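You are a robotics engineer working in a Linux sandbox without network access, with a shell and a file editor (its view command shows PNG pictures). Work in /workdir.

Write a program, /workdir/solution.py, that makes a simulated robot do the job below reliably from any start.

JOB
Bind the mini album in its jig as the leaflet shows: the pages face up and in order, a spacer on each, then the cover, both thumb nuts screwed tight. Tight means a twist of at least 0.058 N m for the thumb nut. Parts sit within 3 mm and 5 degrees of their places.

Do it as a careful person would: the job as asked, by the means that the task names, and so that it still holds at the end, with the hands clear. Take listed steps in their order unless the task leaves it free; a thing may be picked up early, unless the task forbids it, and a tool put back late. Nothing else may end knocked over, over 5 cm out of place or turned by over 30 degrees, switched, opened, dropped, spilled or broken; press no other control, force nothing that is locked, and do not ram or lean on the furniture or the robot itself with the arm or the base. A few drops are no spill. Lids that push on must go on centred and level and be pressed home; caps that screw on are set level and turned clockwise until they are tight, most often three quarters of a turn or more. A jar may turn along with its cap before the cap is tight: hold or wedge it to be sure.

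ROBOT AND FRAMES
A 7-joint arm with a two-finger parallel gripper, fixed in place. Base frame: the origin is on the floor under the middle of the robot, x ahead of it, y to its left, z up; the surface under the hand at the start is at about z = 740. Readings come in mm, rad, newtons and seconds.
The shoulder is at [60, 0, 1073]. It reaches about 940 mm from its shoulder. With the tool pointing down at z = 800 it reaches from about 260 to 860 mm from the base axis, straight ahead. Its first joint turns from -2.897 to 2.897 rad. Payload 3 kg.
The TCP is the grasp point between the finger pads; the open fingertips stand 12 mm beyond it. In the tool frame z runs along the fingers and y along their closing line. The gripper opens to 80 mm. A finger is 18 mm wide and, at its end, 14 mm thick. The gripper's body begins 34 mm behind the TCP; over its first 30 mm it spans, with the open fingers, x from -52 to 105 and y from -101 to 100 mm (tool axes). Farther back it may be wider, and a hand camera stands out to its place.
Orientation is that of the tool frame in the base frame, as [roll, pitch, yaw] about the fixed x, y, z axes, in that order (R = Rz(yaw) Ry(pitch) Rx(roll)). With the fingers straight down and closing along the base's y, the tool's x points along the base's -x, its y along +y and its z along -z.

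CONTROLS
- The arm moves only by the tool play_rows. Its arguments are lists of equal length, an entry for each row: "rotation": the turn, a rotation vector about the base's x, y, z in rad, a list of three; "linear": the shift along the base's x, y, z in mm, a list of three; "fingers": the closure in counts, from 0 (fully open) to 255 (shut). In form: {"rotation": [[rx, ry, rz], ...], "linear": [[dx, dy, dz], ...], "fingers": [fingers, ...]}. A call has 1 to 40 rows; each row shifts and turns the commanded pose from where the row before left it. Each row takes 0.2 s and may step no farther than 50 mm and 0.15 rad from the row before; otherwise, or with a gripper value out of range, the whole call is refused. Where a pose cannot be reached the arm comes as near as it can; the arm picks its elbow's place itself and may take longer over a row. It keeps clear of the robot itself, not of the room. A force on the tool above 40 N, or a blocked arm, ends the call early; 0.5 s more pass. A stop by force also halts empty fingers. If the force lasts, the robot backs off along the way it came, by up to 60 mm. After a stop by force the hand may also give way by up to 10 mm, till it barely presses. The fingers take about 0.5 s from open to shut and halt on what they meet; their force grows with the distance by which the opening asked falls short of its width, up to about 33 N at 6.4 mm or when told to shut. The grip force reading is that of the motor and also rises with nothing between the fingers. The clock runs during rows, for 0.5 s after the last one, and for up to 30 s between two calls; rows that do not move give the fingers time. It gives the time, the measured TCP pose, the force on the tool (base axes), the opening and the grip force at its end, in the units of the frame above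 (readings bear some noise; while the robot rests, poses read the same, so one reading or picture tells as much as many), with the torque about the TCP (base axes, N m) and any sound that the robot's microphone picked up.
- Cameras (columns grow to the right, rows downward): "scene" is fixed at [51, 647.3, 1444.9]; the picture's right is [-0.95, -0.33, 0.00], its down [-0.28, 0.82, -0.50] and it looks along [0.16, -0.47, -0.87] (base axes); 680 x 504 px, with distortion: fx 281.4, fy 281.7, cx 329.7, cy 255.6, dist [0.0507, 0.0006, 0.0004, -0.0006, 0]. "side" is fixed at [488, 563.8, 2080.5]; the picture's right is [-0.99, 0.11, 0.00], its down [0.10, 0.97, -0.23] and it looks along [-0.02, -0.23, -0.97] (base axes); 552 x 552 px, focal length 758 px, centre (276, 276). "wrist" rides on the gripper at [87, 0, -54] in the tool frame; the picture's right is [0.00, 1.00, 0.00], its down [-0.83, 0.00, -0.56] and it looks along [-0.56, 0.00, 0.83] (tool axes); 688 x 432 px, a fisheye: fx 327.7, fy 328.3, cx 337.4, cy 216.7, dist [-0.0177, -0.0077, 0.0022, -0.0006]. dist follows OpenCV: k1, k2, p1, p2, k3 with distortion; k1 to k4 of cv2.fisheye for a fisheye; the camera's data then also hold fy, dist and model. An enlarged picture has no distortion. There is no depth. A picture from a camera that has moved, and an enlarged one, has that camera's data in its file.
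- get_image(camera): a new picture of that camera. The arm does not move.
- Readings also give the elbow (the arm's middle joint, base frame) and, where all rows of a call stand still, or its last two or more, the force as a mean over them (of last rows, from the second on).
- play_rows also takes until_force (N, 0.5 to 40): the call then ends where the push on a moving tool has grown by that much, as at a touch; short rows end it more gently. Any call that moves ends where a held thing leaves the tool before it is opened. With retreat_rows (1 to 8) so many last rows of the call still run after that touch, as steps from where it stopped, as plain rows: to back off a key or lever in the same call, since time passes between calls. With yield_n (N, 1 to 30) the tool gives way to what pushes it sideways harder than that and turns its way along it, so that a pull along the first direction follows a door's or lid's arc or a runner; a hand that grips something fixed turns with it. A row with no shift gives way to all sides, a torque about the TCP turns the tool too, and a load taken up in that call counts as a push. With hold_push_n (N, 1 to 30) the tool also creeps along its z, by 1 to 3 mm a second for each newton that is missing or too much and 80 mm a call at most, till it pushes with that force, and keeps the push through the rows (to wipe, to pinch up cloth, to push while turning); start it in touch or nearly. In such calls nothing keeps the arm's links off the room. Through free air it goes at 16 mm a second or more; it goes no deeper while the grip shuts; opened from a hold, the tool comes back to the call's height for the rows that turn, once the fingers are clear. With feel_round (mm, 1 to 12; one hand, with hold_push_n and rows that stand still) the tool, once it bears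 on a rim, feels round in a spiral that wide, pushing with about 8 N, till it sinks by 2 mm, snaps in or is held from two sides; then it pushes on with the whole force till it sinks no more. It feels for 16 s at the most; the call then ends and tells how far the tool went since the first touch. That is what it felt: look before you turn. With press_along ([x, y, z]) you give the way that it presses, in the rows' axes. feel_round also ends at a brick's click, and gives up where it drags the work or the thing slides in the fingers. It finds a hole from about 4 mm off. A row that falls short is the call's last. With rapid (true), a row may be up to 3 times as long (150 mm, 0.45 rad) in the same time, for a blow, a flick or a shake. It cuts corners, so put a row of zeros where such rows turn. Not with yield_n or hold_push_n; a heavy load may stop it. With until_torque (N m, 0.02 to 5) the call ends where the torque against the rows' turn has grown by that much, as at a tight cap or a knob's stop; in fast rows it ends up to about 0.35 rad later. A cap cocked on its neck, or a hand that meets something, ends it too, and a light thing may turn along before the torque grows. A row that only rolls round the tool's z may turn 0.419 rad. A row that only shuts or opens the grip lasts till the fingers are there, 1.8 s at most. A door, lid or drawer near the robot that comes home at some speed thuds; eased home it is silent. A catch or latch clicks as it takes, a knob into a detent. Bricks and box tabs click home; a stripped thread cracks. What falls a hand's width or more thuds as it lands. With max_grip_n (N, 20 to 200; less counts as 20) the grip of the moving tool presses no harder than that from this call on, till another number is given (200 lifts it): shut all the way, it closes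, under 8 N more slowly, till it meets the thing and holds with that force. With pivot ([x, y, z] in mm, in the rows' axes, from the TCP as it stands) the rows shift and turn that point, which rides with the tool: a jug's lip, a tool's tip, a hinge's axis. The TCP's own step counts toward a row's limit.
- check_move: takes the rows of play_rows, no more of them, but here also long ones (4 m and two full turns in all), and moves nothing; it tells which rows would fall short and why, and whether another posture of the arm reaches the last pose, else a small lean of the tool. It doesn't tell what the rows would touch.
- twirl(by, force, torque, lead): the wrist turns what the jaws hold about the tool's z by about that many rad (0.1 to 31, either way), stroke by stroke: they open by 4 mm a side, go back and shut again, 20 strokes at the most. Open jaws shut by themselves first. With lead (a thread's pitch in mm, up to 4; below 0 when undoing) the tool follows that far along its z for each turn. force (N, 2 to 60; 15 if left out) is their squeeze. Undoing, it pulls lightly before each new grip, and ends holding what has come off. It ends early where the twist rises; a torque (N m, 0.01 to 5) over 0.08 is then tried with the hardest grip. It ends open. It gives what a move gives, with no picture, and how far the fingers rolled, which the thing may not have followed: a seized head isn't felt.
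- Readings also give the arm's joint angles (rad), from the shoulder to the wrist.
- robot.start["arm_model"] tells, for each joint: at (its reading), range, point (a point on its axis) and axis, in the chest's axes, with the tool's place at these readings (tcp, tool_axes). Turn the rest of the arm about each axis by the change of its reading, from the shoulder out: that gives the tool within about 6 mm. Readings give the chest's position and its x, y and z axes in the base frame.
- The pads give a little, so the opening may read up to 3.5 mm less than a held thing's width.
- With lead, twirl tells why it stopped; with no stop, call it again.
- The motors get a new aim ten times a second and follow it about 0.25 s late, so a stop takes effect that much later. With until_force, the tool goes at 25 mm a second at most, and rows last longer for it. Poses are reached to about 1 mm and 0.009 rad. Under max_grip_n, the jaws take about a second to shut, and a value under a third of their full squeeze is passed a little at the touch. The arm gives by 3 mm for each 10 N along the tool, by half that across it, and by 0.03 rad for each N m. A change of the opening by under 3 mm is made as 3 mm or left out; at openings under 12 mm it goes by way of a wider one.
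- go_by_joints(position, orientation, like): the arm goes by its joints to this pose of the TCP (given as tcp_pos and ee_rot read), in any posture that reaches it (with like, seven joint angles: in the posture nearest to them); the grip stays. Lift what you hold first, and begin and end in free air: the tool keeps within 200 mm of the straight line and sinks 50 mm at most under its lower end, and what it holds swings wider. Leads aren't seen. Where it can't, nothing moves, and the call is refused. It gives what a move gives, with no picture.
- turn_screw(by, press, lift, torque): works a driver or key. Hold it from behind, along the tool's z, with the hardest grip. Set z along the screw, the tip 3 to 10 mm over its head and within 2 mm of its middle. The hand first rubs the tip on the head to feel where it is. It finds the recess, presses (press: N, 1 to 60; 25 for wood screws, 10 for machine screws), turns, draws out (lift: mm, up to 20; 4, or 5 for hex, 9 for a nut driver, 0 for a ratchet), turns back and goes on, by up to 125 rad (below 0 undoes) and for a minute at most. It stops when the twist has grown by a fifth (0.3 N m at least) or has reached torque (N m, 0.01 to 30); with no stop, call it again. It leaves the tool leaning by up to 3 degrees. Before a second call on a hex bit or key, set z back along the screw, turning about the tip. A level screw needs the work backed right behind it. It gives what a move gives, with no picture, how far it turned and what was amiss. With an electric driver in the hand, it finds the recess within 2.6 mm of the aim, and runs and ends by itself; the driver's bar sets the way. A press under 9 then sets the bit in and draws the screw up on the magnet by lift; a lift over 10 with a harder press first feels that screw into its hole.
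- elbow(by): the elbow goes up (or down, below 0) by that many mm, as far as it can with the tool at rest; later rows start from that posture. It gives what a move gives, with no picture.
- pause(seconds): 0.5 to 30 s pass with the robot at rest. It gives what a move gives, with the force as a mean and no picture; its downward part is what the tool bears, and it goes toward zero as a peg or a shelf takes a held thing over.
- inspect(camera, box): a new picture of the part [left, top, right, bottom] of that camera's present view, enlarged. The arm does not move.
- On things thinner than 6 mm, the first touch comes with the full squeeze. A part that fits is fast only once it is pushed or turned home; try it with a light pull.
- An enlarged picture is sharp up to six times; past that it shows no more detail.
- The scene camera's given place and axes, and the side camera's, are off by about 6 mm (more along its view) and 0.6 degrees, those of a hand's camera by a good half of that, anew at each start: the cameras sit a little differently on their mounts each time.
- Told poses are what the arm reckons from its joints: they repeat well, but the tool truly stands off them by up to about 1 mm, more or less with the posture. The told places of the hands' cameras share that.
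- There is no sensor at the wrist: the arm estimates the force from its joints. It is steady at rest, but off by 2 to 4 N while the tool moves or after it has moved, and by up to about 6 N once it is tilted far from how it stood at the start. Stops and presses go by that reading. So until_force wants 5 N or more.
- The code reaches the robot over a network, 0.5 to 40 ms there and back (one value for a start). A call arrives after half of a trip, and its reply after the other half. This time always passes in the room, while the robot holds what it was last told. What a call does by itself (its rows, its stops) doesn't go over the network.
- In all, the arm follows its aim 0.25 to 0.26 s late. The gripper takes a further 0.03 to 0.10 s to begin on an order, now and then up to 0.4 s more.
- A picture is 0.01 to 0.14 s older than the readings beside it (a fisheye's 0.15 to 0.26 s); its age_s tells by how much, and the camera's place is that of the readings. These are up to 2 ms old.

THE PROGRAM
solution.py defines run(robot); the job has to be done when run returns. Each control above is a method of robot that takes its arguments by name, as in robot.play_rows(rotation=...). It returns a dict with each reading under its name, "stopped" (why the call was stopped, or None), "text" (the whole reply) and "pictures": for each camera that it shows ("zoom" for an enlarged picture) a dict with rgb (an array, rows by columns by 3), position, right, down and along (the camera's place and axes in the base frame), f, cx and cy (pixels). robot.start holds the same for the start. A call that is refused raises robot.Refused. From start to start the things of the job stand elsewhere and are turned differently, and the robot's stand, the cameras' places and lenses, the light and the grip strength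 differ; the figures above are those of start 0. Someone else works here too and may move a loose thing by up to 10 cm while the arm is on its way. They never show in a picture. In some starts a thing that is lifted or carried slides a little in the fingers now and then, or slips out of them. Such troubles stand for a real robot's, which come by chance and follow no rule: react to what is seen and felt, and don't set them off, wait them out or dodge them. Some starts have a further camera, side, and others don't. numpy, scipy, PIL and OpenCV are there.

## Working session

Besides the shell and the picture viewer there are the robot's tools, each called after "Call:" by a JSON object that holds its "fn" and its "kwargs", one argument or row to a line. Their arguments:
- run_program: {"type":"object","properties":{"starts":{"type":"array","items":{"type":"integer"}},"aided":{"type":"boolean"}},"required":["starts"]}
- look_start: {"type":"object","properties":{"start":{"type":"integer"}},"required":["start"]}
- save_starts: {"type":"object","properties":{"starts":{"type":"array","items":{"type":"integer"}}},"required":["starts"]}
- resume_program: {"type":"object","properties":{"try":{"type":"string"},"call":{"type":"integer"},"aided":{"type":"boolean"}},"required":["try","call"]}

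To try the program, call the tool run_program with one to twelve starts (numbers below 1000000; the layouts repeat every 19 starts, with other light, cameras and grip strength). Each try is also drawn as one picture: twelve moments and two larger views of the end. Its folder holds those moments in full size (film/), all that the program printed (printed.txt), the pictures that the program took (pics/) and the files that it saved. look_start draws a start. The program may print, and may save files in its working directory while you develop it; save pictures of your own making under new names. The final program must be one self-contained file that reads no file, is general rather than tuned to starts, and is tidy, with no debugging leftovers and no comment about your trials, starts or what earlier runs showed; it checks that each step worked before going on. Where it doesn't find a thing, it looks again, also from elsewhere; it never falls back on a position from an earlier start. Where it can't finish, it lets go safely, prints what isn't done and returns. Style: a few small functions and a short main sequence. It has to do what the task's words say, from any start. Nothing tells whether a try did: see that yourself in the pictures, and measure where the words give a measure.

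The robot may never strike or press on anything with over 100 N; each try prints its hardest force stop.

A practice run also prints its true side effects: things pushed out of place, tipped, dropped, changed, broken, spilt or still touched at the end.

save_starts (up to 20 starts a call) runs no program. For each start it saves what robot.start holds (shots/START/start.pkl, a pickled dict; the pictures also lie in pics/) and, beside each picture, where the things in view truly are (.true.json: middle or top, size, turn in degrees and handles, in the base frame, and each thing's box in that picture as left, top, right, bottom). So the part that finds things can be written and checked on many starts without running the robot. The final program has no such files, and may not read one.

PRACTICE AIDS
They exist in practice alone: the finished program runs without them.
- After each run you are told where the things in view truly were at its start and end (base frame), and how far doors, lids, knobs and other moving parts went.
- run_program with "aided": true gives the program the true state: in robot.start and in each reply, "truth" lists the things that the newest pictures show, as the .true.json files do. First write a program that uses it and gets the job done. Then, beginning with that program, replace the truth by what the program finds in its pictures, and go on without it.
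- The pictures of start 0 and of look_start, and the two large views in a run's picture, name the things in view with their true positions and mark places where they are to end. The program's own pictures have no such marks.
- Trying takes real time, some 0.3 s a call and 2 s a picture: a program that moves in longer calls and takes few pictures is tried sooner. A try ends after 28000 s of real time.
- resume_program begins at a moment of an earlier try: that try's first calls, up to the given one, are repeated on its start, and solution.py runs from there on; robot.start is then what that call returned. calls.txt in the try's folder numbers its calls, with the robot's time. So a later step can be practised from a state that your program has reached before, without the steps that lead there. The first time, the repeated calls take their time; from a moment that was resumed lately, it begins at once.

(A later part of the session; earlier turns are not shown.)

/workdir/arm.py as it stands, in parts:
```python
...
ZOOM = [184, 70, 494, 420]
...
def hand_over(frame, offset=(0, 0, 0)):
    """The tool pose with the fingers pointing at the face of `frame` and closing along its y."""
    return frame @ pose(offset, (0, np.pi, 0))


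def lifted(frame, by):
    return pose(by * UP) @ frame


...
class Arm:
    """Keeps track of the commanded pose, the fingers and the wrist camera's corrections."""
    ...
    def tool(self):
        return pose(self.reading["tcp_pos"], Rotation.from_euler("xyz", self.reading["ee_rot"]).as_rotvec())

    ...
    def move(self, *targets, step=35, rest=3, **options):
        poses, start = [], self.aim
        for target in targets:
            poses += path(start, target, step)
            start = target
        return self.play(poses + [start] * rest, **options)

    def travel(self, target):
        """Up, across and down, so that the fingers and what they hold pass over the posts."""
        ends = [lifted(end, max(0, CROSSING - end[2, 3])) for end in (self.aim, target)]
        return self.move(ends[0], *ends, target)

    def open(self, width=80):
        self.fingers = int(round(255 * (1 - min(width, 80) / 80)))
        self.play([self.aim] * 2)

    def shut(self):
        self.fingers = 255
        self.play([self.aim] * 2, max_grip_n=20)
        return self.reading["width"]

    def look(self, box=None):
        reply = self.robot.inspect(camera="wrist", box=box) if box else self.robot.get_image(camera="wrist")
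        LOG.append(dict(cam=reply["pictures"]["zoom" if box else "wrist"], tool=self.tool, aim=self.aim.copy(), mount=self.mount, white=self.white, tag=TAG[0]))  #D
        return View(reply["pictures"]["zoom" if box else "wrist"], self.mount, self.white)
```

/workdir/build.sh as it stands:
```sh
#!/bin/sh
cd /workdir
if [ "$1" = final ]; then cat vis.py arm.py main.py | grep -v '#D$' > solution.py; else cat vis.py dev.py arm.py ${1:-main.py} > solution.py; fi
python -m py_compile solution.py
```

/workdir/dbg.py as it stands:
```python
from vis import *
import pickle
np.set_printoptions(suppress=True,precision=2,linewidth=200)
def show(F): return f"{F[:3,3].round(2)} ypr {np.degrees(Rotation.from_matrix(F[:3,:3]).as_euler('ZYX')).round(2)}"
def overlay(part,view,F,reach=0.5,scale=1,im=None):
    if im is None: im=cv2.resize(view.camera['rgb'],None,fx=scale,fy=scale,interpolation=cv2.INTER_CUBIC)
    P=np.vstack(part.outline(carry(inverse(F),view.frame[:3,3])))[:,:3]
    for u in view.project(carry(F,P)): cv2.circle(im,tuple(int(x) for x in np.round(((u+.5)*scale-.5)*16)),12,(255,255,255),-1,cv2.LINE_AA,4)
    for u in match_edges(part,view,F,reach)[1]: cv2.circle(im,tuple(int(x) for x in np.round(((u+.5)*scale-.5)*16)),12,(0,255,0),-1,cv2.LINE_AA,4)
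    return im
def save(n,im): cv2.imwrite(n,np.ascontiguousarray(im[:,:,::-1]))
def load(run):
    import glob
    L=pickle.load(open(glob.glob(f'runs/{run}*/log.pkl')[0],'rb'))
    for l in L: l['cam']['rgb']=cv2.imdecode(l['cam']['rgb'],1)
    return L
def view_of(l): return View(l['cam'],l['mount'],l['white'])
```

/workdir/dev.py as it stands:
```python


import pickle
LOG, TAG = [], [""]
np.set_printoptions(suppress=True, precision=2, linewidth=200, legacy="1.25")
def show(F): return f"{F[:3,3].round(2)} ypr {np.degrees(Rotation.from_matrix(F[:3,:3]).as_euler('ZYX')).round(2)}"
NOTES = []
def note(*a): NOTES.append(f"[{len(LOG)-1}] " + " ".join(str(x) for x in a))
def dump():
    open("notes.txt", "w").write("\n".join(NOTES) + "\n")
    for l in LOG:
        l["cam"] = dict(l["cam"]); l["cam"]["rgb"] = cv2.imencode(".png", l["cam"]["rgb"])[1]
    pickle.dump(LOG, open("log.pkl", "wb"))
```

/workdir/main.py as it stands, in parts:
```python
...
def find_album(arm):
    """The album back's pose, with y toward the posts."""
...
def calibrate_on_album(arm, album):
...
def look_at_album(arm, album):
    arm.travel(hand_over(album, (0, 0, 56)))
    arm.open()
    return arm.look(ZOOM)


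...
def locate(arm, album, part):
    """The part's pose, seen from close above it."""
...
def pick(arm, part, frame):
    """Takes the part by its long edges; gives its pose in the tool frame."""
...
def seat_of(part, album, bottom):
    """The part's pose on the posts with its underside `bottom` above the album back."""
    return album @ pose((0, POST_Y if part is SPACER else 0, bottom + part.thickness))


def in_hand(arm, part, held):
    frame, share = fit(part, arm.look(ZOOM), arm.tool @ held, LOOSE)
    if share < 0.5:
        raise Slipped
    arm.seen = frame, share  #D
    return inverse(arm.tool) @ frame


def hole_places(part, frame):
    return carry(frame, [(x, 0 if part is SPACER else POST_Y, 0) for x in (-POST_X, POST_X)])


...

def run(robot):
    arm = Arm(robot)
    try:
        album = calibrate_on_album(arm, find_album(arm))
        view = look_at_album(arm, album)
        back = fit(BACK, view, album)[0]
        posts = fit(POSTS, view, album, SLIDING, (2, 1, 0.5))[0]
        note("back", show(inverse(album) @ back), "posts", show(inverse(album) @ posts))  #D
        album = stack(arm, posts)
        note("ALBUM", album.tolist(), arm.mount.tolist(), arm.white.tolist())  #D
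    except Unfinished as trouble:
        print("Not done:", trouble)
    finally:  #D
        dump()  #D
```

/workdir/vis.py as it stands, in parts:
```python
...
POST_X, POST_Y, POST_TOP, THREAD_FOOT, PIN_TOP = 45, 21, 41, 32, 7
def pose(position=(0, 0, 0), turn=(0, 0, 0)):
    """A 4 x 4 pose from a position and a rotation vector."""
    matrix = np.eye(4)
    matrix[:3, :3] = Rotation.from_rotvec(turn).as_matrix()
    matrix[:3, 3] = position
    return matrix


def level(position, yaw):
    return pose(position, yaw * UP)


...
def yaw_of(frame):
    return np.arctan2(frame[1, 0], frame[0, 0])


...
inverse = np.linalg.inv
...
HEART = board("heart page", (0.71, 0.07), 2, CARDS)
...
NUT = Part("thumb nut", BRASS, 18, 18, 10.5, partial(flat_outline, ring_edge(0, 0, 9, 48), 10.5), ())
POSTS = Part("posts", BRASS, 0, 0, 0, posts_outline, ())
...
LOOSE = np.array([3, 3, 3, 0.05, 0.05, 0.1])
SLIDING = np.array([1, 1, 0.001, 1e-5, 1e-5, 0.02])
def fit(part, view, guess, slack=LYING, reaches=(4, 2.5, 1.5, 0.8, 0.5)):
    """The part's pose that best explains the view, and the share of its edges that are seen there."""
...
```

View /workdir/runs/008_start0/film.png

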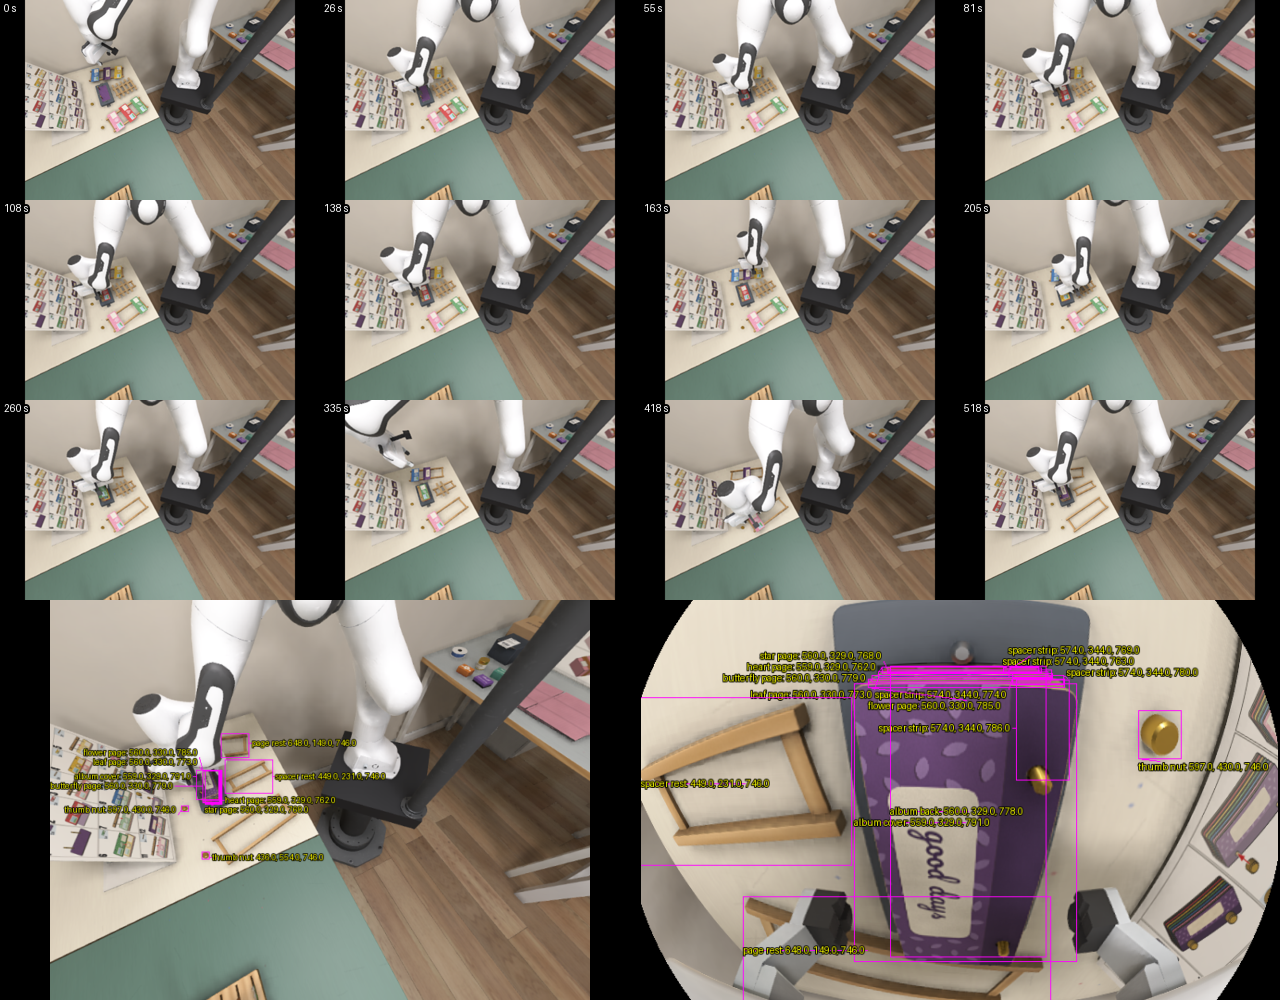

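```bash
cd /workdir && cat > t13.py <<'E'
from dbg import *
L=load('008')
for i in list(range(10,15))+list(range(18,24))+list(range(43,56))+list(range(82,87))+list(range(109,114))+list(range(117,122)):
    l=L[i]; v=view_of(l)
    print(i,l['aim'][:3,3].round(2),l['tool'][:3,3].round(2),(l['tool']-l['aim'])[:3,3].round(2),(Rotation.from_matrix(l['tool'][:3,:3]@l['aim'][:3,:3].T).as_rotvec()*1000).round(1), (inverse(l['tool'])@v.told)[:3,3].round(2))
def crop(i):
    return cv2.resize(L[i]['cam']['rgb'][150:688,230:600],None,fx=1.2,fy=1.2)
save('v/a.png',np.vstack([np.hstack([crop(i) for i in (20,21,45,46)]),np.hstack([crop(i) for i in (47,72,73,74)])]))
E
python t13.py
```

```text
10 [559.1 328.2 813.6] [559.  328.1 813.5] [-0.1 -0.1 -0.1] [0.6 1.  1.7] [ 86.23   0.16 -52.13]
11 [559.  328.5 812. ] [559.  328.  812.1] [-0.  -0.5  0.1] [-3.2 -3.9  4.7] [ 86.02   0.33 -52.17]
12 [558.7 328.5 804. ] [558.6 328.4 803.7] [-0.1 -0.1 -0.3] [-2.1 -4.9  2.7] [ 86.52   0.18 -52.37]
13 [559.1 328.3 797.8] [558.5 328.4 797.7] [-0.6  0.1 -0.1] [-0.2 -1.9  3.7] [ 86.16   0.25 -52.27]
14 [558.8 328.5 778.8] [558.7 328.6 779. ] [-0.1  0.1  0.2] [2.8 0.1 3.7] [ 86.59   0.25 -52.27]
18 [573.2 343.1 815.6] [573.2 342.9 815.4] [-0.  -0.2 -0.2] [ 3.4 -1.7  3.5] [ 86.38   0.07 -52.53]
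19 [573.3 343.6 813.4] [573.8 343.3 813.6] [ 0.5 -0.3  0.2] [2.4 0.3 4.5] [ 86.16   0.14 -52.03]
20 [572.9 343.5 805.8] [572.9 343.4 805.5] [-0.  -0.1 -0.3] [-0.3  1.1  1.5] [ 86.45   0.03 -52.14]
21 [573.1 343.4 799.7] [574.1 344.1 801.5] [1.  0.7 1.8] [ 0.5 -4.5  4.5] [ 86.55   0.47 -52.4 ]
22 [573.2 342.9 805.5] [573.4 342.7 805.4] [ 0.2 -0.2 -0.1] [-2.1 -6.9 -0.5] [ 86.2    0.36 -52.37]
23 [573.  343.2 799.5] [574.  342.9 801.7] [ 1.  -0.3  2.2] [ 0.8 -2.9  0.4] [ 86.15   0.5  -52.17]
43 [573.7 343.8 815.6] [573.4 343.9 815.6] [-0.3  0.1 -0. ] [-6.1  2.3 -1. ] [ 85.88   0.77 -52.18]
44 [573.4 343.6 813.9] [573.7 344.1 814.1] [0.3 0.5 0.2] [-5.1  3.3 -2. ] [ 86.16   0.35 -52.38]
45 [573.8 343.6 805.7] [574.  343.5 805.8] [ 0.2 -0.1  0.1] [-0.5 -0.3 -1.9] [ 86.23   0.29 -52.37]
46 [573.9 343.6 799.8] [574.2 343.6 800.1] [ 0.3 -0.   0.3] [ 1.5 -4.3 -1.9] [ 86.66   0.15 -52.18]
47 [574.3 343.4 784. ] [574.4 343.8 784.1] [0.1 0.4 0.1] [ 3.1  1.2 -1.9] [ 86.57   0.42 -52.14]
48 [576.1 341.3 799.8] [575.8 341.9 799.6] [-0.3  0.6 -0.2] [ 1.3  5.5 -0.9] [ 86.46   0.32 -52.22]
49 [574.  343.6 805.8] [574.2 343.7 805.4] [ 0.2  0.1 -0.4] [-4.2  4.3 -0.9] [ 86.34   0.24 -52.3 ]
50 [574.  343.7 799.8] [574.5 344.2 802.1] [0.5 0.5 2.3] [-6.6  4.4  1.1] [ 86.61   0.56 -52.16]
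51 [574.  343.4 783.8] [573.8 343.2 783.7] [-0.2 -0.2 -0.1] [-2.1 -0.  -0.9] [ 86.11   0.31 -52.26]
52 [575.8 341.9 799.2] [575.9 342.7 799.2] [ 0.1  0.8 -0. ] [-8.1  4.  -0.9] [ 86.47   0.09 -52.06]
53 [574.3 343.7 805.6] [574.7 343.6 805.8] [ 0.4 -0.1  0.2] [ 2.9 -0.   0.1] [ 86.39   0.73 -52.16]
54 [573.8 343.5 799.5] [574.1 343.3 799.9] [ 0.3 -0.2  0.4] [-0.7  2.5 -1. ] [ 86.53   0.3  -51.97]
55 [574.2 343.7 783.6] [574.6 343.6 784. ] [ 0.4 -0.1  0.4] [-2.7  5.5 -0. ] [ 86.32   0.09 -51.87]
82 [559.3 328.9 813.6] [559.2 328.7 814.1] [-0.1 -0.2  0.5] [-4.7  1.5  3.4] [ 86.44   0.51 -52.28]
83 [559.5 328.7 812.2] [559.4 328.8 812.7] [-0.1  0.1  0.5] [-9.4  2.2 -1.6] [ 86.37   0.22 -52.07]
84 [559.5 328.8 804.4] [559.4 328.9 804.5] [-0.1  0.1  0.1] [-1.6  3.3 -0.6] [ 86.53   0.21 -52.17]
85 [559.6 328.6 798.4] [559.7 329.2 798.4] [ 0.1  0.6 -0. ] [-2.6  3.3 -0.6] [ 86.32   0.   -52.07]
86 [559.7 328.9 790.4] [559.7 328.8 790.5] [-0.  -0.1  0.1] [-2.6  1.3  0.4] [ 86.6    0.28 -52.37]
109 [573.9 343.7 815.6] [574.2 343.3 815.7] [ 0.3 -0.4  0.1] [ 0.4  2.1 -0.4] [ 86.73   0.25 -52.13]
110 [574.7 343.3 813.8] [574.8 343.6 814. ] [0.1 0.3 0.2] [-2.6  1.1 -0.4] [ 86.37   0.61 -51.93]
111 [574.1 343.3 806. ] [574.3 343.7 806.3] [0.2 0.4 0.3] [-3.6  1.1 -0.4] [ 86.3    0.82 -52.03]
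112 [573.9 343.2 801.9] [574.1 343.8 802.4] [0.2 0.6 0.5] [-1.6 -0.9  0.6] [ 86.3    0.4  -51.93]
113 [574.2 343.4 801.9] [574.1 343.8 802.4] [-0.1  0.4  0.5] [-3.6  0.1  0.6] [ 86.3    0.4  -51.93]
117 [559.  329.  814.6] [559.1 329.4 814.5] [ 0.1  0.4 -0.1] [-2.8 -1.3  3.5] [ 86.44   0.47 -52.27]
118 [559.2 328.7 813.3] [559.6 328.5 813.4] [ 0.4 -0.2  0.1] [-2.8 -3.3  1.5] [ 86.37   0.4  -52.57]
119 [559.2 328.8 805. ] [559.8 328.7 806.1] [ 0.6 -0.1  1.1] [-3.1  1.7  0.5] [ 86.58   0.44 -52.03]
120 [559.3 328.7 802.4] [559.4 328.7 802.6] [ 0.1 -0.   0.2] [-4.1  3.5  2.5] [ 86.33   0.49 -52.16]
121 [559.1 328.8 802.3] [559.4 328.7 802.7] [ 0.3 -0.1  0.4] [-5.1  2.5  1.5] [ 86.33   0.49 -52.16]
```

View /workdir/v/a.png

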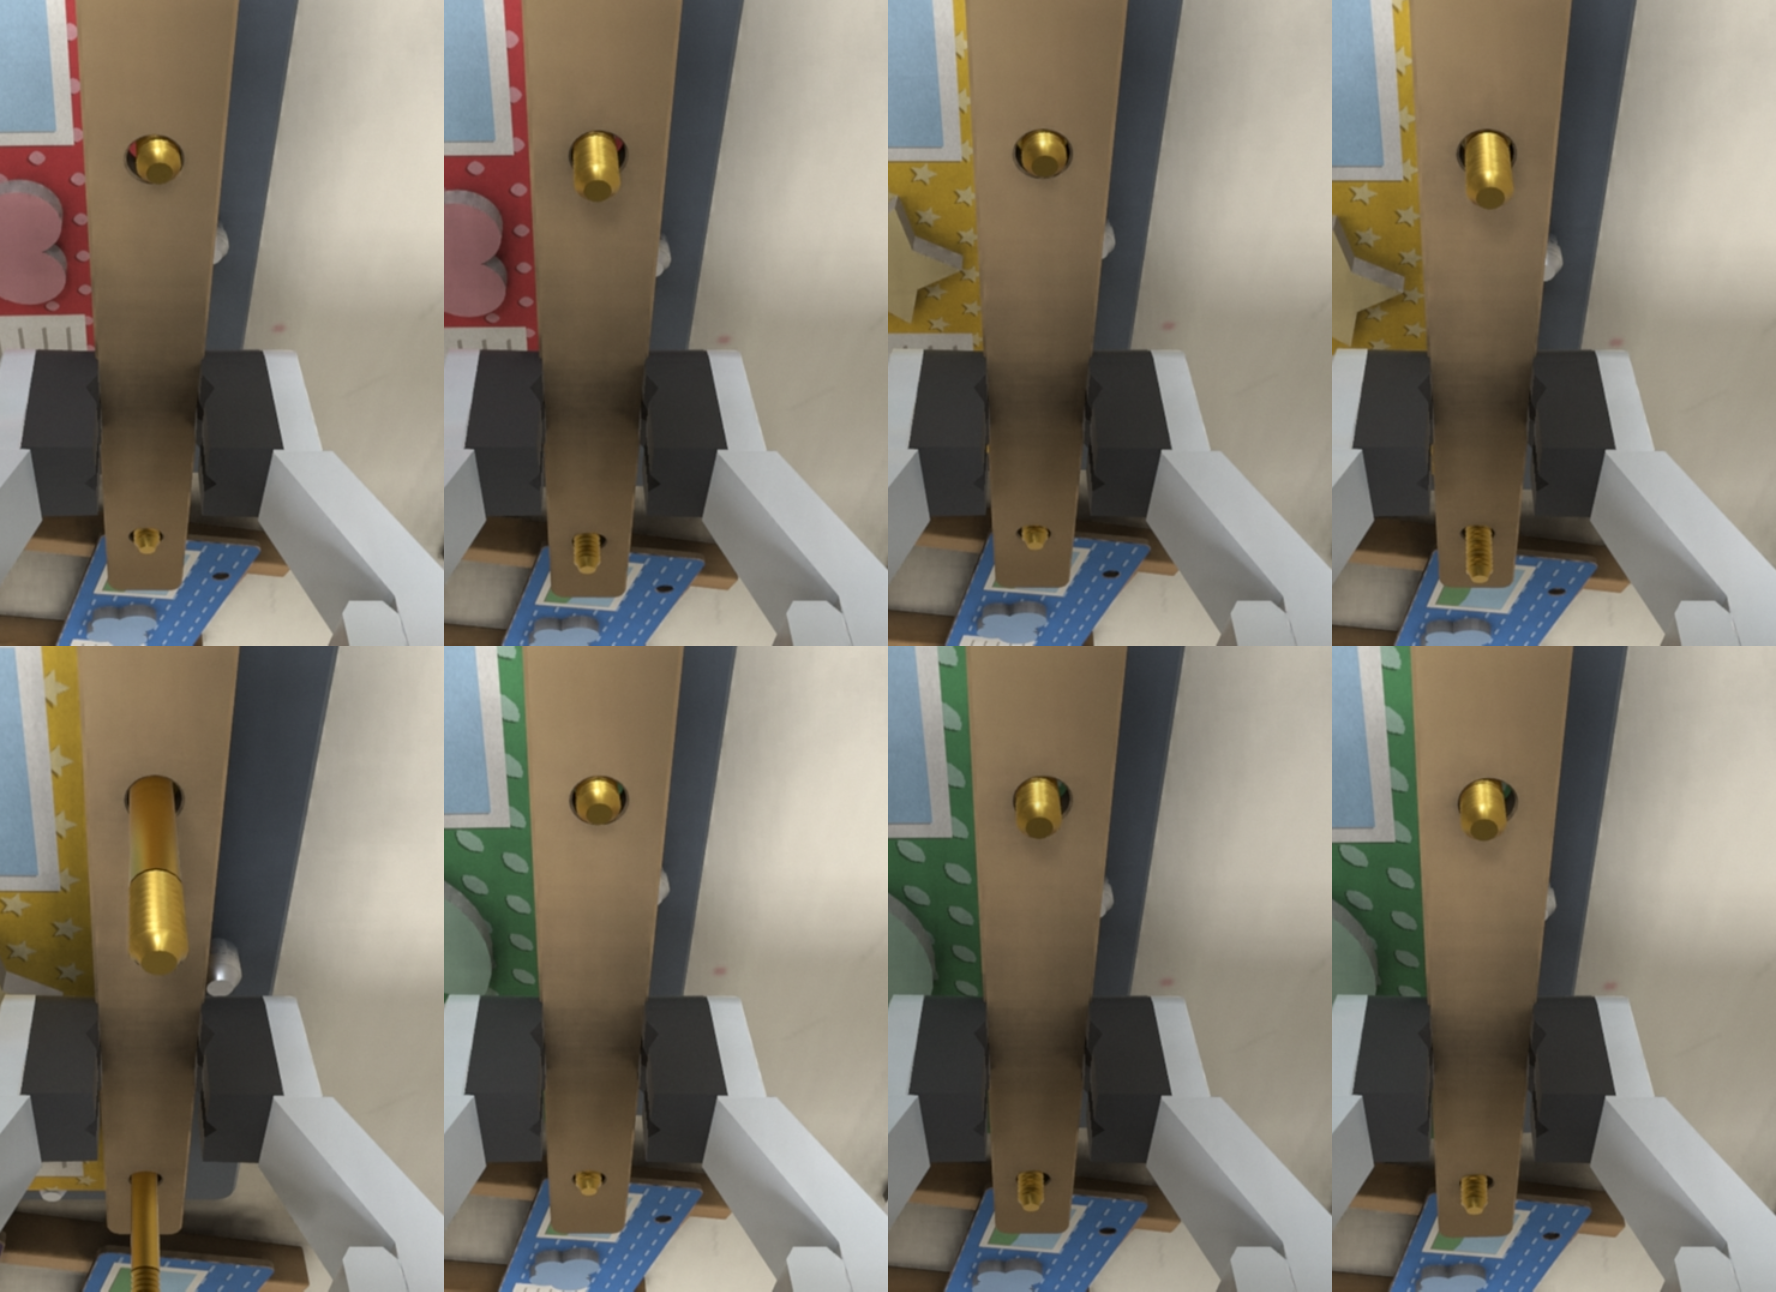

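```bash
cd /workdir && python - <<'E'
s=open('main.py').read()
s=s[:s.index('def run(robot)')]+'''
def run(robot):
    arm = Arm(robot)
    try:
        album = calibrate_on_album(arm, find_album(arm))
        album = fit(POSTS, look_at_album(arm, album), album, SLIDING, (2, 1, 0.5))[0]
        part = HEART
        held = pick(arm, part, locate(arm, album, part))
        arm.travel(seat_of(part, album, POST_TOP + 4) @ inverse(held))
        held = in_hand(arm, part, held)
        def to(z, d, step, rest=3, **kw):
            arm.move(seat_of(part, album @ pose((*d, 0)), z) @ inverse(held), step=step, rest=rest, **kw)
        to(35, (0, 0), 3)
        for step in (3, 1.1, 0.3):
            for d in ((0,0),(0,-0.4),(0,0.4),(0,-0.8),(0,0.8),(0.5,-0.2),(-0.5,-0.2),(1,-0.2),(-1,-0.2),(0,0),(0,-0.4),(0,-1.2)):
                to(37, d, 3, 0); to(34.5, d, 1.3)
                view = arm.look(ZOOM)
                frame, q = fit(part, view, arm.tool @ held, LOOSE, (1.5, .8, .5)); held = inverse(arm.tool) @ frame
                posts, qp = fit(POSTS, view, album, SLIDING, (2, 1, 0.5))
                shift = (inverse(album) @ posts @ pose((0, 21, 0)))[:2, 3] - (0, 21)
                off = hole_places(part, inverse(posts) @ frame)[:, :2] - [(-45, 21), (45, 21)]
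                t0 = arm.tool; 
                arm.move(lifted(arm.aim, -4.8), step=step)
                dz = arm.tool[2, 3] - arm.aim[2, 3]
                note(step, d, "shift", shift.round(2), "off", off[0, 0].round(2), off[:, 1].round(2), "went", (album[:3, :3].T @ (arm.tool - t0)[:3, 3]).round(1), "CAUGHT" if dz > 1.2 else "ok", round(dz, 1), round(qp, 2))
                album = posts
        to(10, (0, 0), 3); arm.open(); look_at_album(arm, album)
    finally:
        dump()
'''
open('e5.py','w').write(s)
E
./build.sh e5.py
```

```text
(no output)
```

Call:
{"fn": "run_program", "kwargs": {
  "starts": [0,9]
}}

```text
start 0: the program ran to its end; ended at 249 s after 178 calls; force stops 0; side effects: none; picture: runs/009_start0/film.png
truly, at the start (base frame, mm): heart page middle [331.0, 414.0, 755.0], turned -29.0 degrees; spacer strip middle [408.0, 176.0, 754.0], turned -37.0 degrees; star page middle [570.0, 105.0, 755.0], turned -64.0 degrees; spacer strip middle [428.0, 204.0, 754.0], turned -37.0 degrees; leaf page middle [285.0, 337.0, 755.0], turned -32.0 degrees; spacer strip middle [449.0, 231.0, 754.0], turned -37.0 degrees; butterfly page middle [726.0, 193.0, 755.0], turned -58.0 degrees; spacer strip middle [469.0, 258.0, 754.0], turned -37.0 degrees; flower page middle [377.0, 491.0, 755.0], turned -33.0 degrees; spacer strip middle [489.0, 285.0, 754.0], turned -37.0 degrees; album cover middle [648.0, 149.0, 753.0], turned -60.0 degrees; thumb nut middle [436.0, 554.0, 746.0], turned 18.0 degrees; thumb nut middle [597.0, 430.0, 746.0], turned 108.0 degrees; spacer rest middle [449.0, 231.0, 746.0], turned -37.0 degrees; album back middle [559.0, 329.0, 778.0], turned -45.0 degrees; page rest middle [648.0, 149.0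, 746.0], turned -61.0 degrees
truly, at the end (base frame, mm): heart page middle [558.0, 329.0, 762.0], turned -45.0 degrees; spacer strip middle [408.0, 176.0, 754.0], turned -37.0 degrees; star page middle [570.0, 105.0, 755.0], turned -64.0 degrees; spacer strip middle [428.0, 204.0, 754.0], turned -37.0 degrees; leaf page middle [285.0, 337.0, 755.0], turned -32.0 degrees; spacer strip middle [449.0, 231.0, 754.0], turned -37.0 degrees; butterfly page middle [726.0, 193.0, 755.0], turned -58.0 degrees; spacer strip middle [469.0, 258.0, 754.0], turned -37.0 degrees; flower page middle [377.0, 491.0, 755.0], turned -33.0 degrees; spacer strip middle [489.0, 285.0, 754.0], turned -37.0 degrees; album cover middle [648.0, 149.0, 753.0], turned -60.0 degrees; thumb nut middle [436.0, 554.0, 746.0], turned 18.0 degrees; thumb nut middle [597.0, 430.0, 746.0], turned 108.0 degrees; album back middle [559.0, 329.0, 778.0], turned -45.0 degrees; spacer rest middle [449.0, 231.0, 746.0], turned -37.0 degrees; page rest middle [648.0, 149.0, 746.0], turned -61.0 degrees

start 9: the program ran to its end; ended at 249 s after 178 calls; force stops 0; side effects: none; picture: runs/009_start9/film.png
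truly, at the start (base frame, mm): heart page middle [355.0, -269.0, 755.0], turned -121.0 degrees; spacer strip middle [127.0, -330.0, 754.0], turned -145.0 degrees; star page middle [-30.0, -481.0, 755.0], turned -141.0 degrees; spacer strip middle [146.0, -358.0, 754.0], turned -145.0 degrees; leaf page middle [279.0, -220.0, 755.0], turned -124.0 degrees; spacer strip middle [166.0, -386.0, 754.0], turned -145.0 degrees; butterfly page middle [92.0, -614.0, 755.0], turned -135.0 degrees; spacer strip middle [185.0, -414.0, 754.0], turned -145.0 degrees; flower page middle [430.0, -317.0, 755.0], turned -125.0 degrees; spacer strip middle [204.0, -442.0, 754.0], turned -145.0 degrees; album cover middle [31.0, -548.0, 753.0], turned -137.0 degrees; thumb nut middle [277.0, -560.0, 746.0], turned -158.0 degrees; thumb nut middle [229.0, -668.0, 746.0], turned 22.0 degrees; page rest middle [355.0, -269.0, 746.0], turned -123.0 degrees; album back middle [258.0, -489.0, 778.0], turned -135.0 degrees; spacer rest middle [166.0, -386.0, 746.0], turned -145.0 degrees
truly, at the end (base frame, mm): heart page middle [258.0, -489.0, 762.0], turned -135.0 degrees; spacer strip middle [127.0, -330.0, 754.0], turned -145.0 degrees; star page middle [-30.0, -481.0, 755.0], turned -141.0 degrees; spacer strip middle [146.0, -358.0, 754.0], turned -145.0 degrees; leaf page middle [279.0, -220.0, 755.0], turned -124.0 degrees; spacer strip middle [166.0, -386.0, 754.0], turned -145.0 degrees; butterfly page middle [92.0, -614.0, 755.0], turned -135.0 degrees; spacer strip middle [185.0, -414.0, 754.0], turned -145.0 degrees; flower page middle [430.0, -317.0, 755.0], turned -125.0 degrees; spacer strip middle [204.0, -442.0, 754.0], turned -145.0 degrees; album cover middle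 [31.0, -548.0, 753.0], turned -137.0 degrees; thumb nut middle [277.0, -560.0, 746.0], turned -158.0 degrees; thumb nut middle [229.0, -668.0, 746.0], turned 22.0 degrees; album back middle [258.0, -489.0, 778.0], turned -135.0 degrees; spacer rest middle [166.0, -386.0, 746.0], turned -145.0 degrees; page rest middle [31.0, -548.0, 746.0], turned -138.0 degrees
```

```bash
cd /workdir && cut -c1-200 runs/009_start*/notes.txt
```

```text
[-1] album guess 0.94 [558. 332. 759.] ypr [136.   0.   0.]
[0] album 0.95 0.97 [557.91 333.53 757.04] ypr [134.29   0.     0.01]
[6] mount [-2.5  -0.5   2.19] ypr [-0.11 -0.34  0.27] album [559.36 328.35 758.48] ypr [-44.98   0.03  -0.03]
[8] seen heart page [(0.72, 0.96, [-221.0, -101.0, -4.0])]
[9] close heart page 0.89 [331.39 413.25 753.39] ypr [-28.82  -0.06  -0.1 ] twist -2.28 1.435
[9] at grip [-0.  -0.3 -0.1] [-0.2, 1.1, 1.3]
[9] width 57.1 19.6
[11] 3 (0, 0) shift [0.16 0.02] off -0.26 [-0.07  0.07] went [ 0.   0.1 -4. ] ok 1.0 0.66
[12] 3 (0, -0.4) shift [-0.03 -0.1 ] off -0.25 [-0.37 -0.3 ] went [-0.1 -0.1 -4.5] ok 0.5 0.56
[13] 3 (0, 0.4) shift [-0.38 -0.07] off 0.19 [0.54 0.45] went [-0.1  0.  -5.7] ok -0.6 0.62
[14] 3 (0, -0.8) shift [ 0.17 -0.53] off 0.06 [-0.37 -0.18] went [ 0.3  0.3 -5.2] ok -0.6 0.63
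[15] 3 (0, 0.8) shift [0.13 0.28] off 0.44 [0.53 0.47] went [-0.1  0.  -4.9] ok 0.2 0.58
[16] 3 (0.5, -0.2) shift [0.13 0.03] off 0.81 [-0.39 -0.42] went [-0.3 -0.3 -5.7] ok -1.0 0.64
[17] 3 (-0.5, -0.2) shift [-0.58 -0.04] off -0.16 [0.08 0.03] went [-0.1  0.3 -3.7] ok 1.2 0.72
[18] 3 (1, -0.2) shift [ 0.55 -0.04] off 0.8 [0.15 0.18] went [-0.5 -0.9 -5.4] ok -1.1 0.63
[19] 3 (-1, -0.2) shift [-0.63 -0.37] off 0.14 [0.11 0.03] went [ 0.2 -0.1 -5. ] ok -0.3 0.73
[20] 3 (0, 0) shift [0.02 0.28] off 0.19 [ 0.   -0.08] went [ 0.2 -0.1 -4.2] ok 0.4 0.7
[21] 3 (0, -0.4) shift [-0.05  0.05] off -0.25 [-0.5  -0.54] went [-0.1  0.3 -3.1] CAUGHT 1.5 0.68
[22] 3 (0, -1.2) shift [ 0.53 -0.17] off -0.5 [-0.66 -0.59] went [-0.4 -0.2 -3. ] CAUGHT 2.1 0.65
[23] 1.1 (0, 0) shift [-0.35  0.09] off 0.28 [-0.28 -0.29] went [ 0.  -0.1 -4.8] ok -0.1 0.66
[24] 1.1 (0, -0.4) shift [-0.06 -0.13] off 0.24 [-0.26 -0.31] went [ 0.4  0.1 -4.6] ok -0.1 0.68
[25] 1.1 (0, 0.4) shift [-0.06  0.06] off -0.06 [ 0.03 -0.04] went [ 0.3  0.1 -5. ] ok -0.1 0.69
[26] 1.1 (0, -0.8) shift [ 0.   -0.05] off -0.2 [-0.5  -0.54] went [ 0.1  0.8 -3.3] CAUGHT 1.4 0.71
[27] 1.1 (0, 0.8) shift [0.14 0.27] off 0.24 [0.28 0.26] went [-0.2  0.1 -4.5] ok -0.0 0.65
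[28] 1.1 (0.5, -0.2) shift [ 0.37 -0.04] off 0.84 [-0.18  0.01] went [-0.2 -0.2 -4.8] ok 0.1 0.63
[29] 1.1 (-0.5, -0.2) shift [-0.44 -0.03] off -0.28 [0.09 0.09] went [ 0.   0.4 -2.7] CAUGHT 1.7 0.69
[30] 1.1 (1, -0.2) shift [ 0.55 -0.09] off 0.58 [-0.58 -0.51] went [-0.2  0.4 -5.4] ok -0.2 0.61
[31] 1.1 (-1, -0.2) shift [-0.38 -0.23] off -0.23 [-0.06 -0.09] went [-0.4  0.1 -3. ] CAUGHT 1.5 0.69
[32] 1.1 (0, 0) shift [-0.24  0.38] off 0.07 [0.46 0.47] went [-0.1 -0.6 -4.8] ok -0.0 0.63
[33] 1.1 (0, -0.4) shift [ 0.05 -0.26] off -0.25 [-0.56 -0.54] went [ 0.6  0.2 -5.2] ok -0.1 0.67
[34] 1.1 (0, -1.2) shift [ 1.17 -0.37] off -0.45 [-0.94 -0.69] went [-0.6  0.9 -2.8] CAUGHT 2.1 0.74
[35] 0.3 (0, 0) shift [-0.68  0.45] off 0.66 [-0.49 -0.54] went [ 0.1  0.1 -2.8] CAUGHT 1.5 0.67
[36] 0.3 (0, -0.4) shift [-0.03  0.03] off 0.34 [-0.47 -0.49] went [ 0.   0.3 -4.8] ok -0.3 0.67
[37] 0.3 (0, 0.4) shift [-0.46 -0.06] off 0.2 [0.16 0.02] went [-0.1  0.1 -4.4] ok 0.1 0.68
[38] 0.3 (0, -0.8) shift [ 0.14 -0.05] off 0.09 [-0.56 -0.56] went [ 0.5  0.1 -4.9] ok -0.2 0.65
[39] 0.3 (0, 0.8) shift [-0.2   0.55] off -0.28 [0.54 0.53] went [ 0.6 -0.3 -5.4] ok -0.2 0.56
[40] 0.3 (0.5, -0.2) shift [-0.1  -0.08] off 0.72 [-0.12 -0.12] went [ 0.   0.1 -4.2] ok 0.5 0.63
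[41] 0.3 (-0.5, -0.2) shift [ 0.36 -0.07] off -0.25 [-0.02 -0.09] went [ 0.   0.4 -3.7] CAUGHT 1.3 0.63
[42] 0.3 (1, -0.2) shift [ 0.07 -0.28] off 0.63 [-0.53 -0.48] went [ 0.   0.3 -3.6] ok 1.1 0.64
[43] 0.3 (-1, -0.2) shift [-0.27  0.05] off -0.25 [-0.07 -0.02] went [-0.6  0.  -2.7] CAUGHT 1.7 0.77
[44] 0.3 (0, 0) shift [ 0.18 -0.12] off 0.38 [-0.38 -0.37] went [-0.2  0.2 -4.2] ok 0.1 0.66
[45] 0.3 (0, -0.4) shift [0.09 0.18] off 0.44 [-0.6  -0.58] went [ 0.1  0.2 -5. ] ok -0.2 0.66
[46] 0.3 (0, -1.2) shift [-0.06 -0.02] off 0.02 [-0.64 -0.58] went [ 0.1 -0.2 -2.9] CAUGHT 1.9 0.65
[-1] album guess 0.83 [ 262. -476.  759.] ypr [44.  0.  0.]
[0] album 0.95 0.98 [ 257.88 -488.58  754.08] ypr [45.24  0.    0.01]
[6] mount [-1.08  1.06 -3.39] ypr [0.22 0.14 0.13] album [ 257.68 -488.69  758.91] ypr [-134.94   -0.01   -0.05]
[8] seen heart page [(0.79, 0.99, [-223.0, -88.0, -4.0])]
[9] close heart page 0.9 [ 353.97 -268.97  753.92] ypr [-120.48   -0.13   -0.08] twist -2.15 0.642
[9] at grip [-0.3  0.1  0.4] [-1.0, -1.8, 2.4]
[9] width 57.1 16.3
[11] 3 (0, 0) shift [-0.22  0.21] off -0.39 [0.15 0.09] went [ 0.3 -0.1 -5.1] ok -0.0 0.68
[12] 3 (0, -0.4) shift [-0.18 -0.39] off -0.26 [-0.48 -0.48] went [-0.   0.1 -4.7] ok 0.6 0.68
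[13] 3 (0, 0.4) shift [0.08 0.32] off 0.27 [0.06 0.01] went [-0.1 -0.1 -5.2] ok 0.2 0.68
[14] 3 (0, -0.8) shift [0.33 0.02] off 0.16 [-0.51 -0.48] went [ 0.1 -0.1 -5.7] ok -0.2 0.61
[15] 3 (0, 0.8) shift [-0.42  0.13] off 0.18 [0.52 0.57] went [ 0.1 -0.3 -3.6] CAUGHT 1.4 0.68
[16] 3 (0.5, -0.2) shift [0.34 0.06] off 0.07 [-0.16 -0.11] went [ 0.3  0.3 -5.4] ok 0.2 0.5
[17] 3 (-0.5, -0.2) shift [-0.33 -0.12] off -0.1 [-0.16 -0.09] went [-0.1 -0.1 -4.8] ok 0.2 0.66
[18] 3 (1, -0.2) shift [0.77 0.13] off 0.3 [-0.04  0.23] went [-0.1 -0.2 -5.9] ok -0.3 0.56
[19] 3 (-1, -0.2) shift [-0.59  0.08] off -0.55 [0.22 0.47] went [-0.3 -0.1 -3.2] CAUGHT 1.6 0.73
[20] 3 (0, 0) shift [-0.1  -0.25] off 0.08 [-0.08  0.17] went [-0.1 -0.1 -5.4] ok -0.0 0.67
[21] 3 (0, -0.4) shift [ 0.39 -0.06] off -0.11 [-0.29 -0.2 ] went [-0.3  0.4 -4.3] ok 0.4 0.73
[22] 3 (0, -1.2) shift [-0.1  -0.87] off -0.23 [-0.72 -0.47] went [-0.4  0.3 -4. ] ok 0.9 0.72
[23] 1.1 (0, 0) shift [0.15 0.22] off 0.11 [-0.1   0.12] went [-0.4 -0.2 -5.4] ok -0.0 0.66
[24] 1.1 (0, -0.4) shift [0.37 0.1 ] off -0.23 [-0.7  -0.35] went [-0.6  0.4 -4. ] ok 0.8 0.72
[25] 1.1 (0, 0.4) shift [-0.04  0.29] off 0.29 [0.26 0.34] went [-0.7  0.  -4.1] ok 0.8 0.51
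[26] 1.1 (0, -0.8) shift [ 0.15 -0.46] off -0.09 [-0.55 -0.27] went [-0.1  0.1 -4.4] ok 0.2 0.61
[27] 1.1 (0, 0.8) shift [0.01 0.62] off -0.07 [0.37 0.45] went [ 0.6  0.3 -3.9] CAUGHT 1.4 0.68
[28] 1.1 (0.5, -0.2) shift [0.32 0.14] off 0.11 [-0.29  0.03] went [-0.1  0.1 -4.1] ok 0.6 0.68
[29] 1.1 (-0.5, -0.2) shift [-0.39  0.02] off -0.35 [-0.53 -0.25] went [-0.4  0.  -4.5] ok 0.9 0.71
[30] 1.1 (1, -0.2) shift [0.09 0.13] off 0.8 [-0.53 -0.05] went [-0.1  0.5 -4.2] ok 0.5 0.5
[31] 1.1 (-1, -0.2) shift [-0.08  0.03] off -0.61 [ 0.13 -0.25] went [ 0.4  0.1 -3.7] CAUGHT 1.6 0.68
[32] 1.1 (0, 0) shift [-0.16  0.13] off -0.05 [0.38 0.14] went [ 0.3 -0.4 -4.4] ok 0.4 0.66
[33] 1.1 (0, -0.4) shift [ 0.02 -0.13] off 0.25 [-0.2   0.36] went [ 0.2 -0.5 -3.8] ok 0.8 0.76
[34] 1.1 (0, -1.2) shift [-0.22 -0.92] off 0.08 [-0.25 -0.51] went [-0.2  0.1 -4.4] ok 0.1 0.74
[35] 0.3 (0, 0) shift [-0.04 -0.17] off -0.12 [-0.44  0.06] went [-0.   0.3 -4.3] ok 0.3 0.79
[36] 0.3 (0, -0.4) shift [0.02 0.  ] off 0.21 [-0.35  0.11] went [-0.1  0.1 -4.1] ok 0.7 0.71
[37] 0.3 (0, 0.4) shift [0.18 0.38] off -0.01 [0.26 0.03] went [ 0.2 -0.1 -5.3] ok -0.0 0.64
[38] 0.3 (0, -0.8) shift [-0.01 -0.08] off 0.07 [-0.28 -0.53] went [ 0.1 -0.4 -5. ] ok 0.3 0.71
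[39] 0.3 (0, 0.8) shift [0.11 0.83] off 0.07 [0.52 0.42] went [ 0.2  0.1 -3.5] CAUGHT 1.3 0.62
[40] 0.3 (0.5, -0.2) shift [-0.05  0.01] off 0.59 [-0.49 -0.44] went [-0.   0.3 -4.8] ok 0.1 0.56
[41] 0.3 (-0.5, -0.2) shift [-0.1  -0.27] off 0.14 [0.12 0.24] went [-0.   0.  -5.1] ok -0.3 0.73
[42] 0.3 (1, -0.2) shift [0.16 0.12] off 0.62 [0.02 0.12] went [ 0.3 -0.1 -3.5] ok 0.8 0.74
[43] 0.3 (-1, -0.2) shift [-0.25  0.05] off -0.41 [-0.12 -0.23] went [ 0.2 -0.1 -5.3] ok -0.2 0.54
[44] 0.3 (0, 0) shift [-0.05  0.11] off 0.59 [0.19 0.13] went [ 0.4  0.1 -3.2] CAUGHT 1.7 0.71
[45] 0.3 (0, -0.4) shift [-0.15 -0.02] off -0.1 [-0.25 -0.28] went [ 0.4  0.  -4. ] ok 0.7 0.65
[46] 0.3 (0, -1.2) shift [ 0.26 -0.6 ] off 0.07 [-0.55 -0.46] went [ 0.1  0.1 -4.9] ok 0.3 0.68
```

```bash
cd /workdir && tail -1 runs/008_start0/notes.txt > /tmp/alb.txt; tail -3 runs/008_start0/calls.txt; python - <<'E'
import re,ast
t=open('/tmp/alb.txt').read().split('ALBUM ')[1]
a,m,w=ast.literal_eval('['+t.replace(']] [',']], [')+']')
s=open('/workdir/main.py').read()
s=s[:s.index('def run(robot)')]+f'''
ALB,MNT,WH=np.array({a}),np.array({m}),np.array({w})
'''+'''
def run(robot):
    arm = Arm(robot); arm.mount=MNT; arm.white=WH; album=ALB
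    try:
        for side in (-1,1):
            frame = locate(arm, album, NUT)
            frame = level([*frame[:2,3],752], yaw_of(album)+np.pi/2*0)
            grip = hand_over(frame,(0,0,5))
            arm.open(30); arm.move(lifted(grip,15),rest=1); arm.move(grip,step=3)
            note("nut width",arm.shut(),arm.reading["grasp_force"])
            arm.move(lifted(grip,15),step=4,rest=0)
            top = hand_over(album,(side*45,21,41+17))
            arm.travel(lifted(top,4)); arm.look(ZOOM); arm.look([280,250,400,370])
            for dz in (0,-2,-4):
                arm.move(lifted(top,dz),step=2); note(dz,(arm.tool-arm.aim)[:3,3].round(1),arm.reading["force"])
            arm.look([280,250,400,370])
            arm.move(lifted(top,-2.5),step=2)
            for k in range(5):
                r=robot.twirl(by=20,lead=0.8,torque=0.075); arm.reading=r; arm.aim=arm.tool; arm.fingers=int(255*(1-r["width"]/80))
                note(r["text"]); note(r.keys())
                arm.look([280,250,400,370])
                if r["stopped"] or "twist" in r["text"]: break
            arm.move(lifted(arm.aim,30))
        look_at_album(arm,album)
    finally:
        dump()
'''
open('/workdir/e6.py','w').write(s)
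E
./build.sh e6.py
```

```text
342 516.6 s play_rows
343 517.7 s play_rows
344 517.7 s inspect
```

Call:
{"fn": "resume_program", "kwargs": {
  "try": "008_start0",
  "call": 344
}}

```text
start 0: the program ran to its end; ended at 740 s after 47 calls; force stops 2, the hardest at 40 N; side effects: none; picture: runs/010_start0/film.png
truly, at the start (base frame, mm): heart page middle [331.0, 414.0, 755.0], turned -29.0 degrees; spacer strip middle [408.0, 176.0, 754.0], turned -37.0 degrees; star page middle [570.0, 105.0, 755.0], turned -64.0 degrees; spacer strip middle [428.0, 204.0, 754.0], turned -37.0 degrees; leaf page middle [285.0, 337.0, 755.0], turned -32.0 degrees; spacer strip middle [449.0, 231.0, 754.0], turned -37.0 degrees; butterfly page middle [726.0, 193.0, 755.0], turned -58.0 degrees; spacer strip middle [469.0, 258.0, 754.0], turned -37.0 degrees; flower page middle [377.0, 491.0, 755.0], turned -33.0 degrees; spacer strip middle [489.0, 285.0, 754.0], turned -37.0 degrees; album cover middle [648.0, 149.0, 753.0], turned -60.0 degrees; thumb nut middle [436.0, 554.0, 746.0], turned 18.0 degrees; thumb nut middle [597.0, 430.0, 746.0], turned 108.0 degrees; spacer rest middle [449.0, 231.0, 746.0], turned -37.0 degrees; album back middle [559.0, 329.0, 778.0], turned -45.0 degrees; page rest middle [648.0, 149.0, 746.0], turned -61.0 degrees
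truly, at the end (base frame, mm): heart page middle [559.0, 329.0, 762.0], turned -45.0 degrees; spacer strip middle [574.0, 343.0, 763.0], turned -45.0 degrees; star page middle [560.0, 329.0, 768.0], turned -45.0 degrees; spacer strip middle [574.0, 343.0, 775.0], turned -45.0 degrees; leaf page middle [560.0, 329.0, 774.0], turned -45.0 degrees; spacer strip middle [574.0, 343.0, 781.0], turned -45.0 degrees; butterfly page middle [560.0, 329.0, 780.0], turned -45.0 degrees; spacer strip middle [574.0, 343.0, 787.0], turned -45.0 degrees; flower page middle [560.0, 329.0, 786.0], turned -45.0 degrees; spacer strip middle [574.0, 344.0, 769.0], turned -45.0 degrees; album cover middle [560.0, 329.0, 790.0], turned -45.0 degrees; thumb nut middle [606.0, 312.0, 798.0], turned 22.0 degrees; thumb nut middle [597.0, 430.0, 746.0], turned 108.0 degrees; album back middle [560.0, 328.0, 778.0], turned -45.0 degrees; spacer rest middle [449.0, 231.0, 746.0], turned -37.0 degrees; page rest middle [648.0, 149.0, 746.0], turned -61.0 degrees
```

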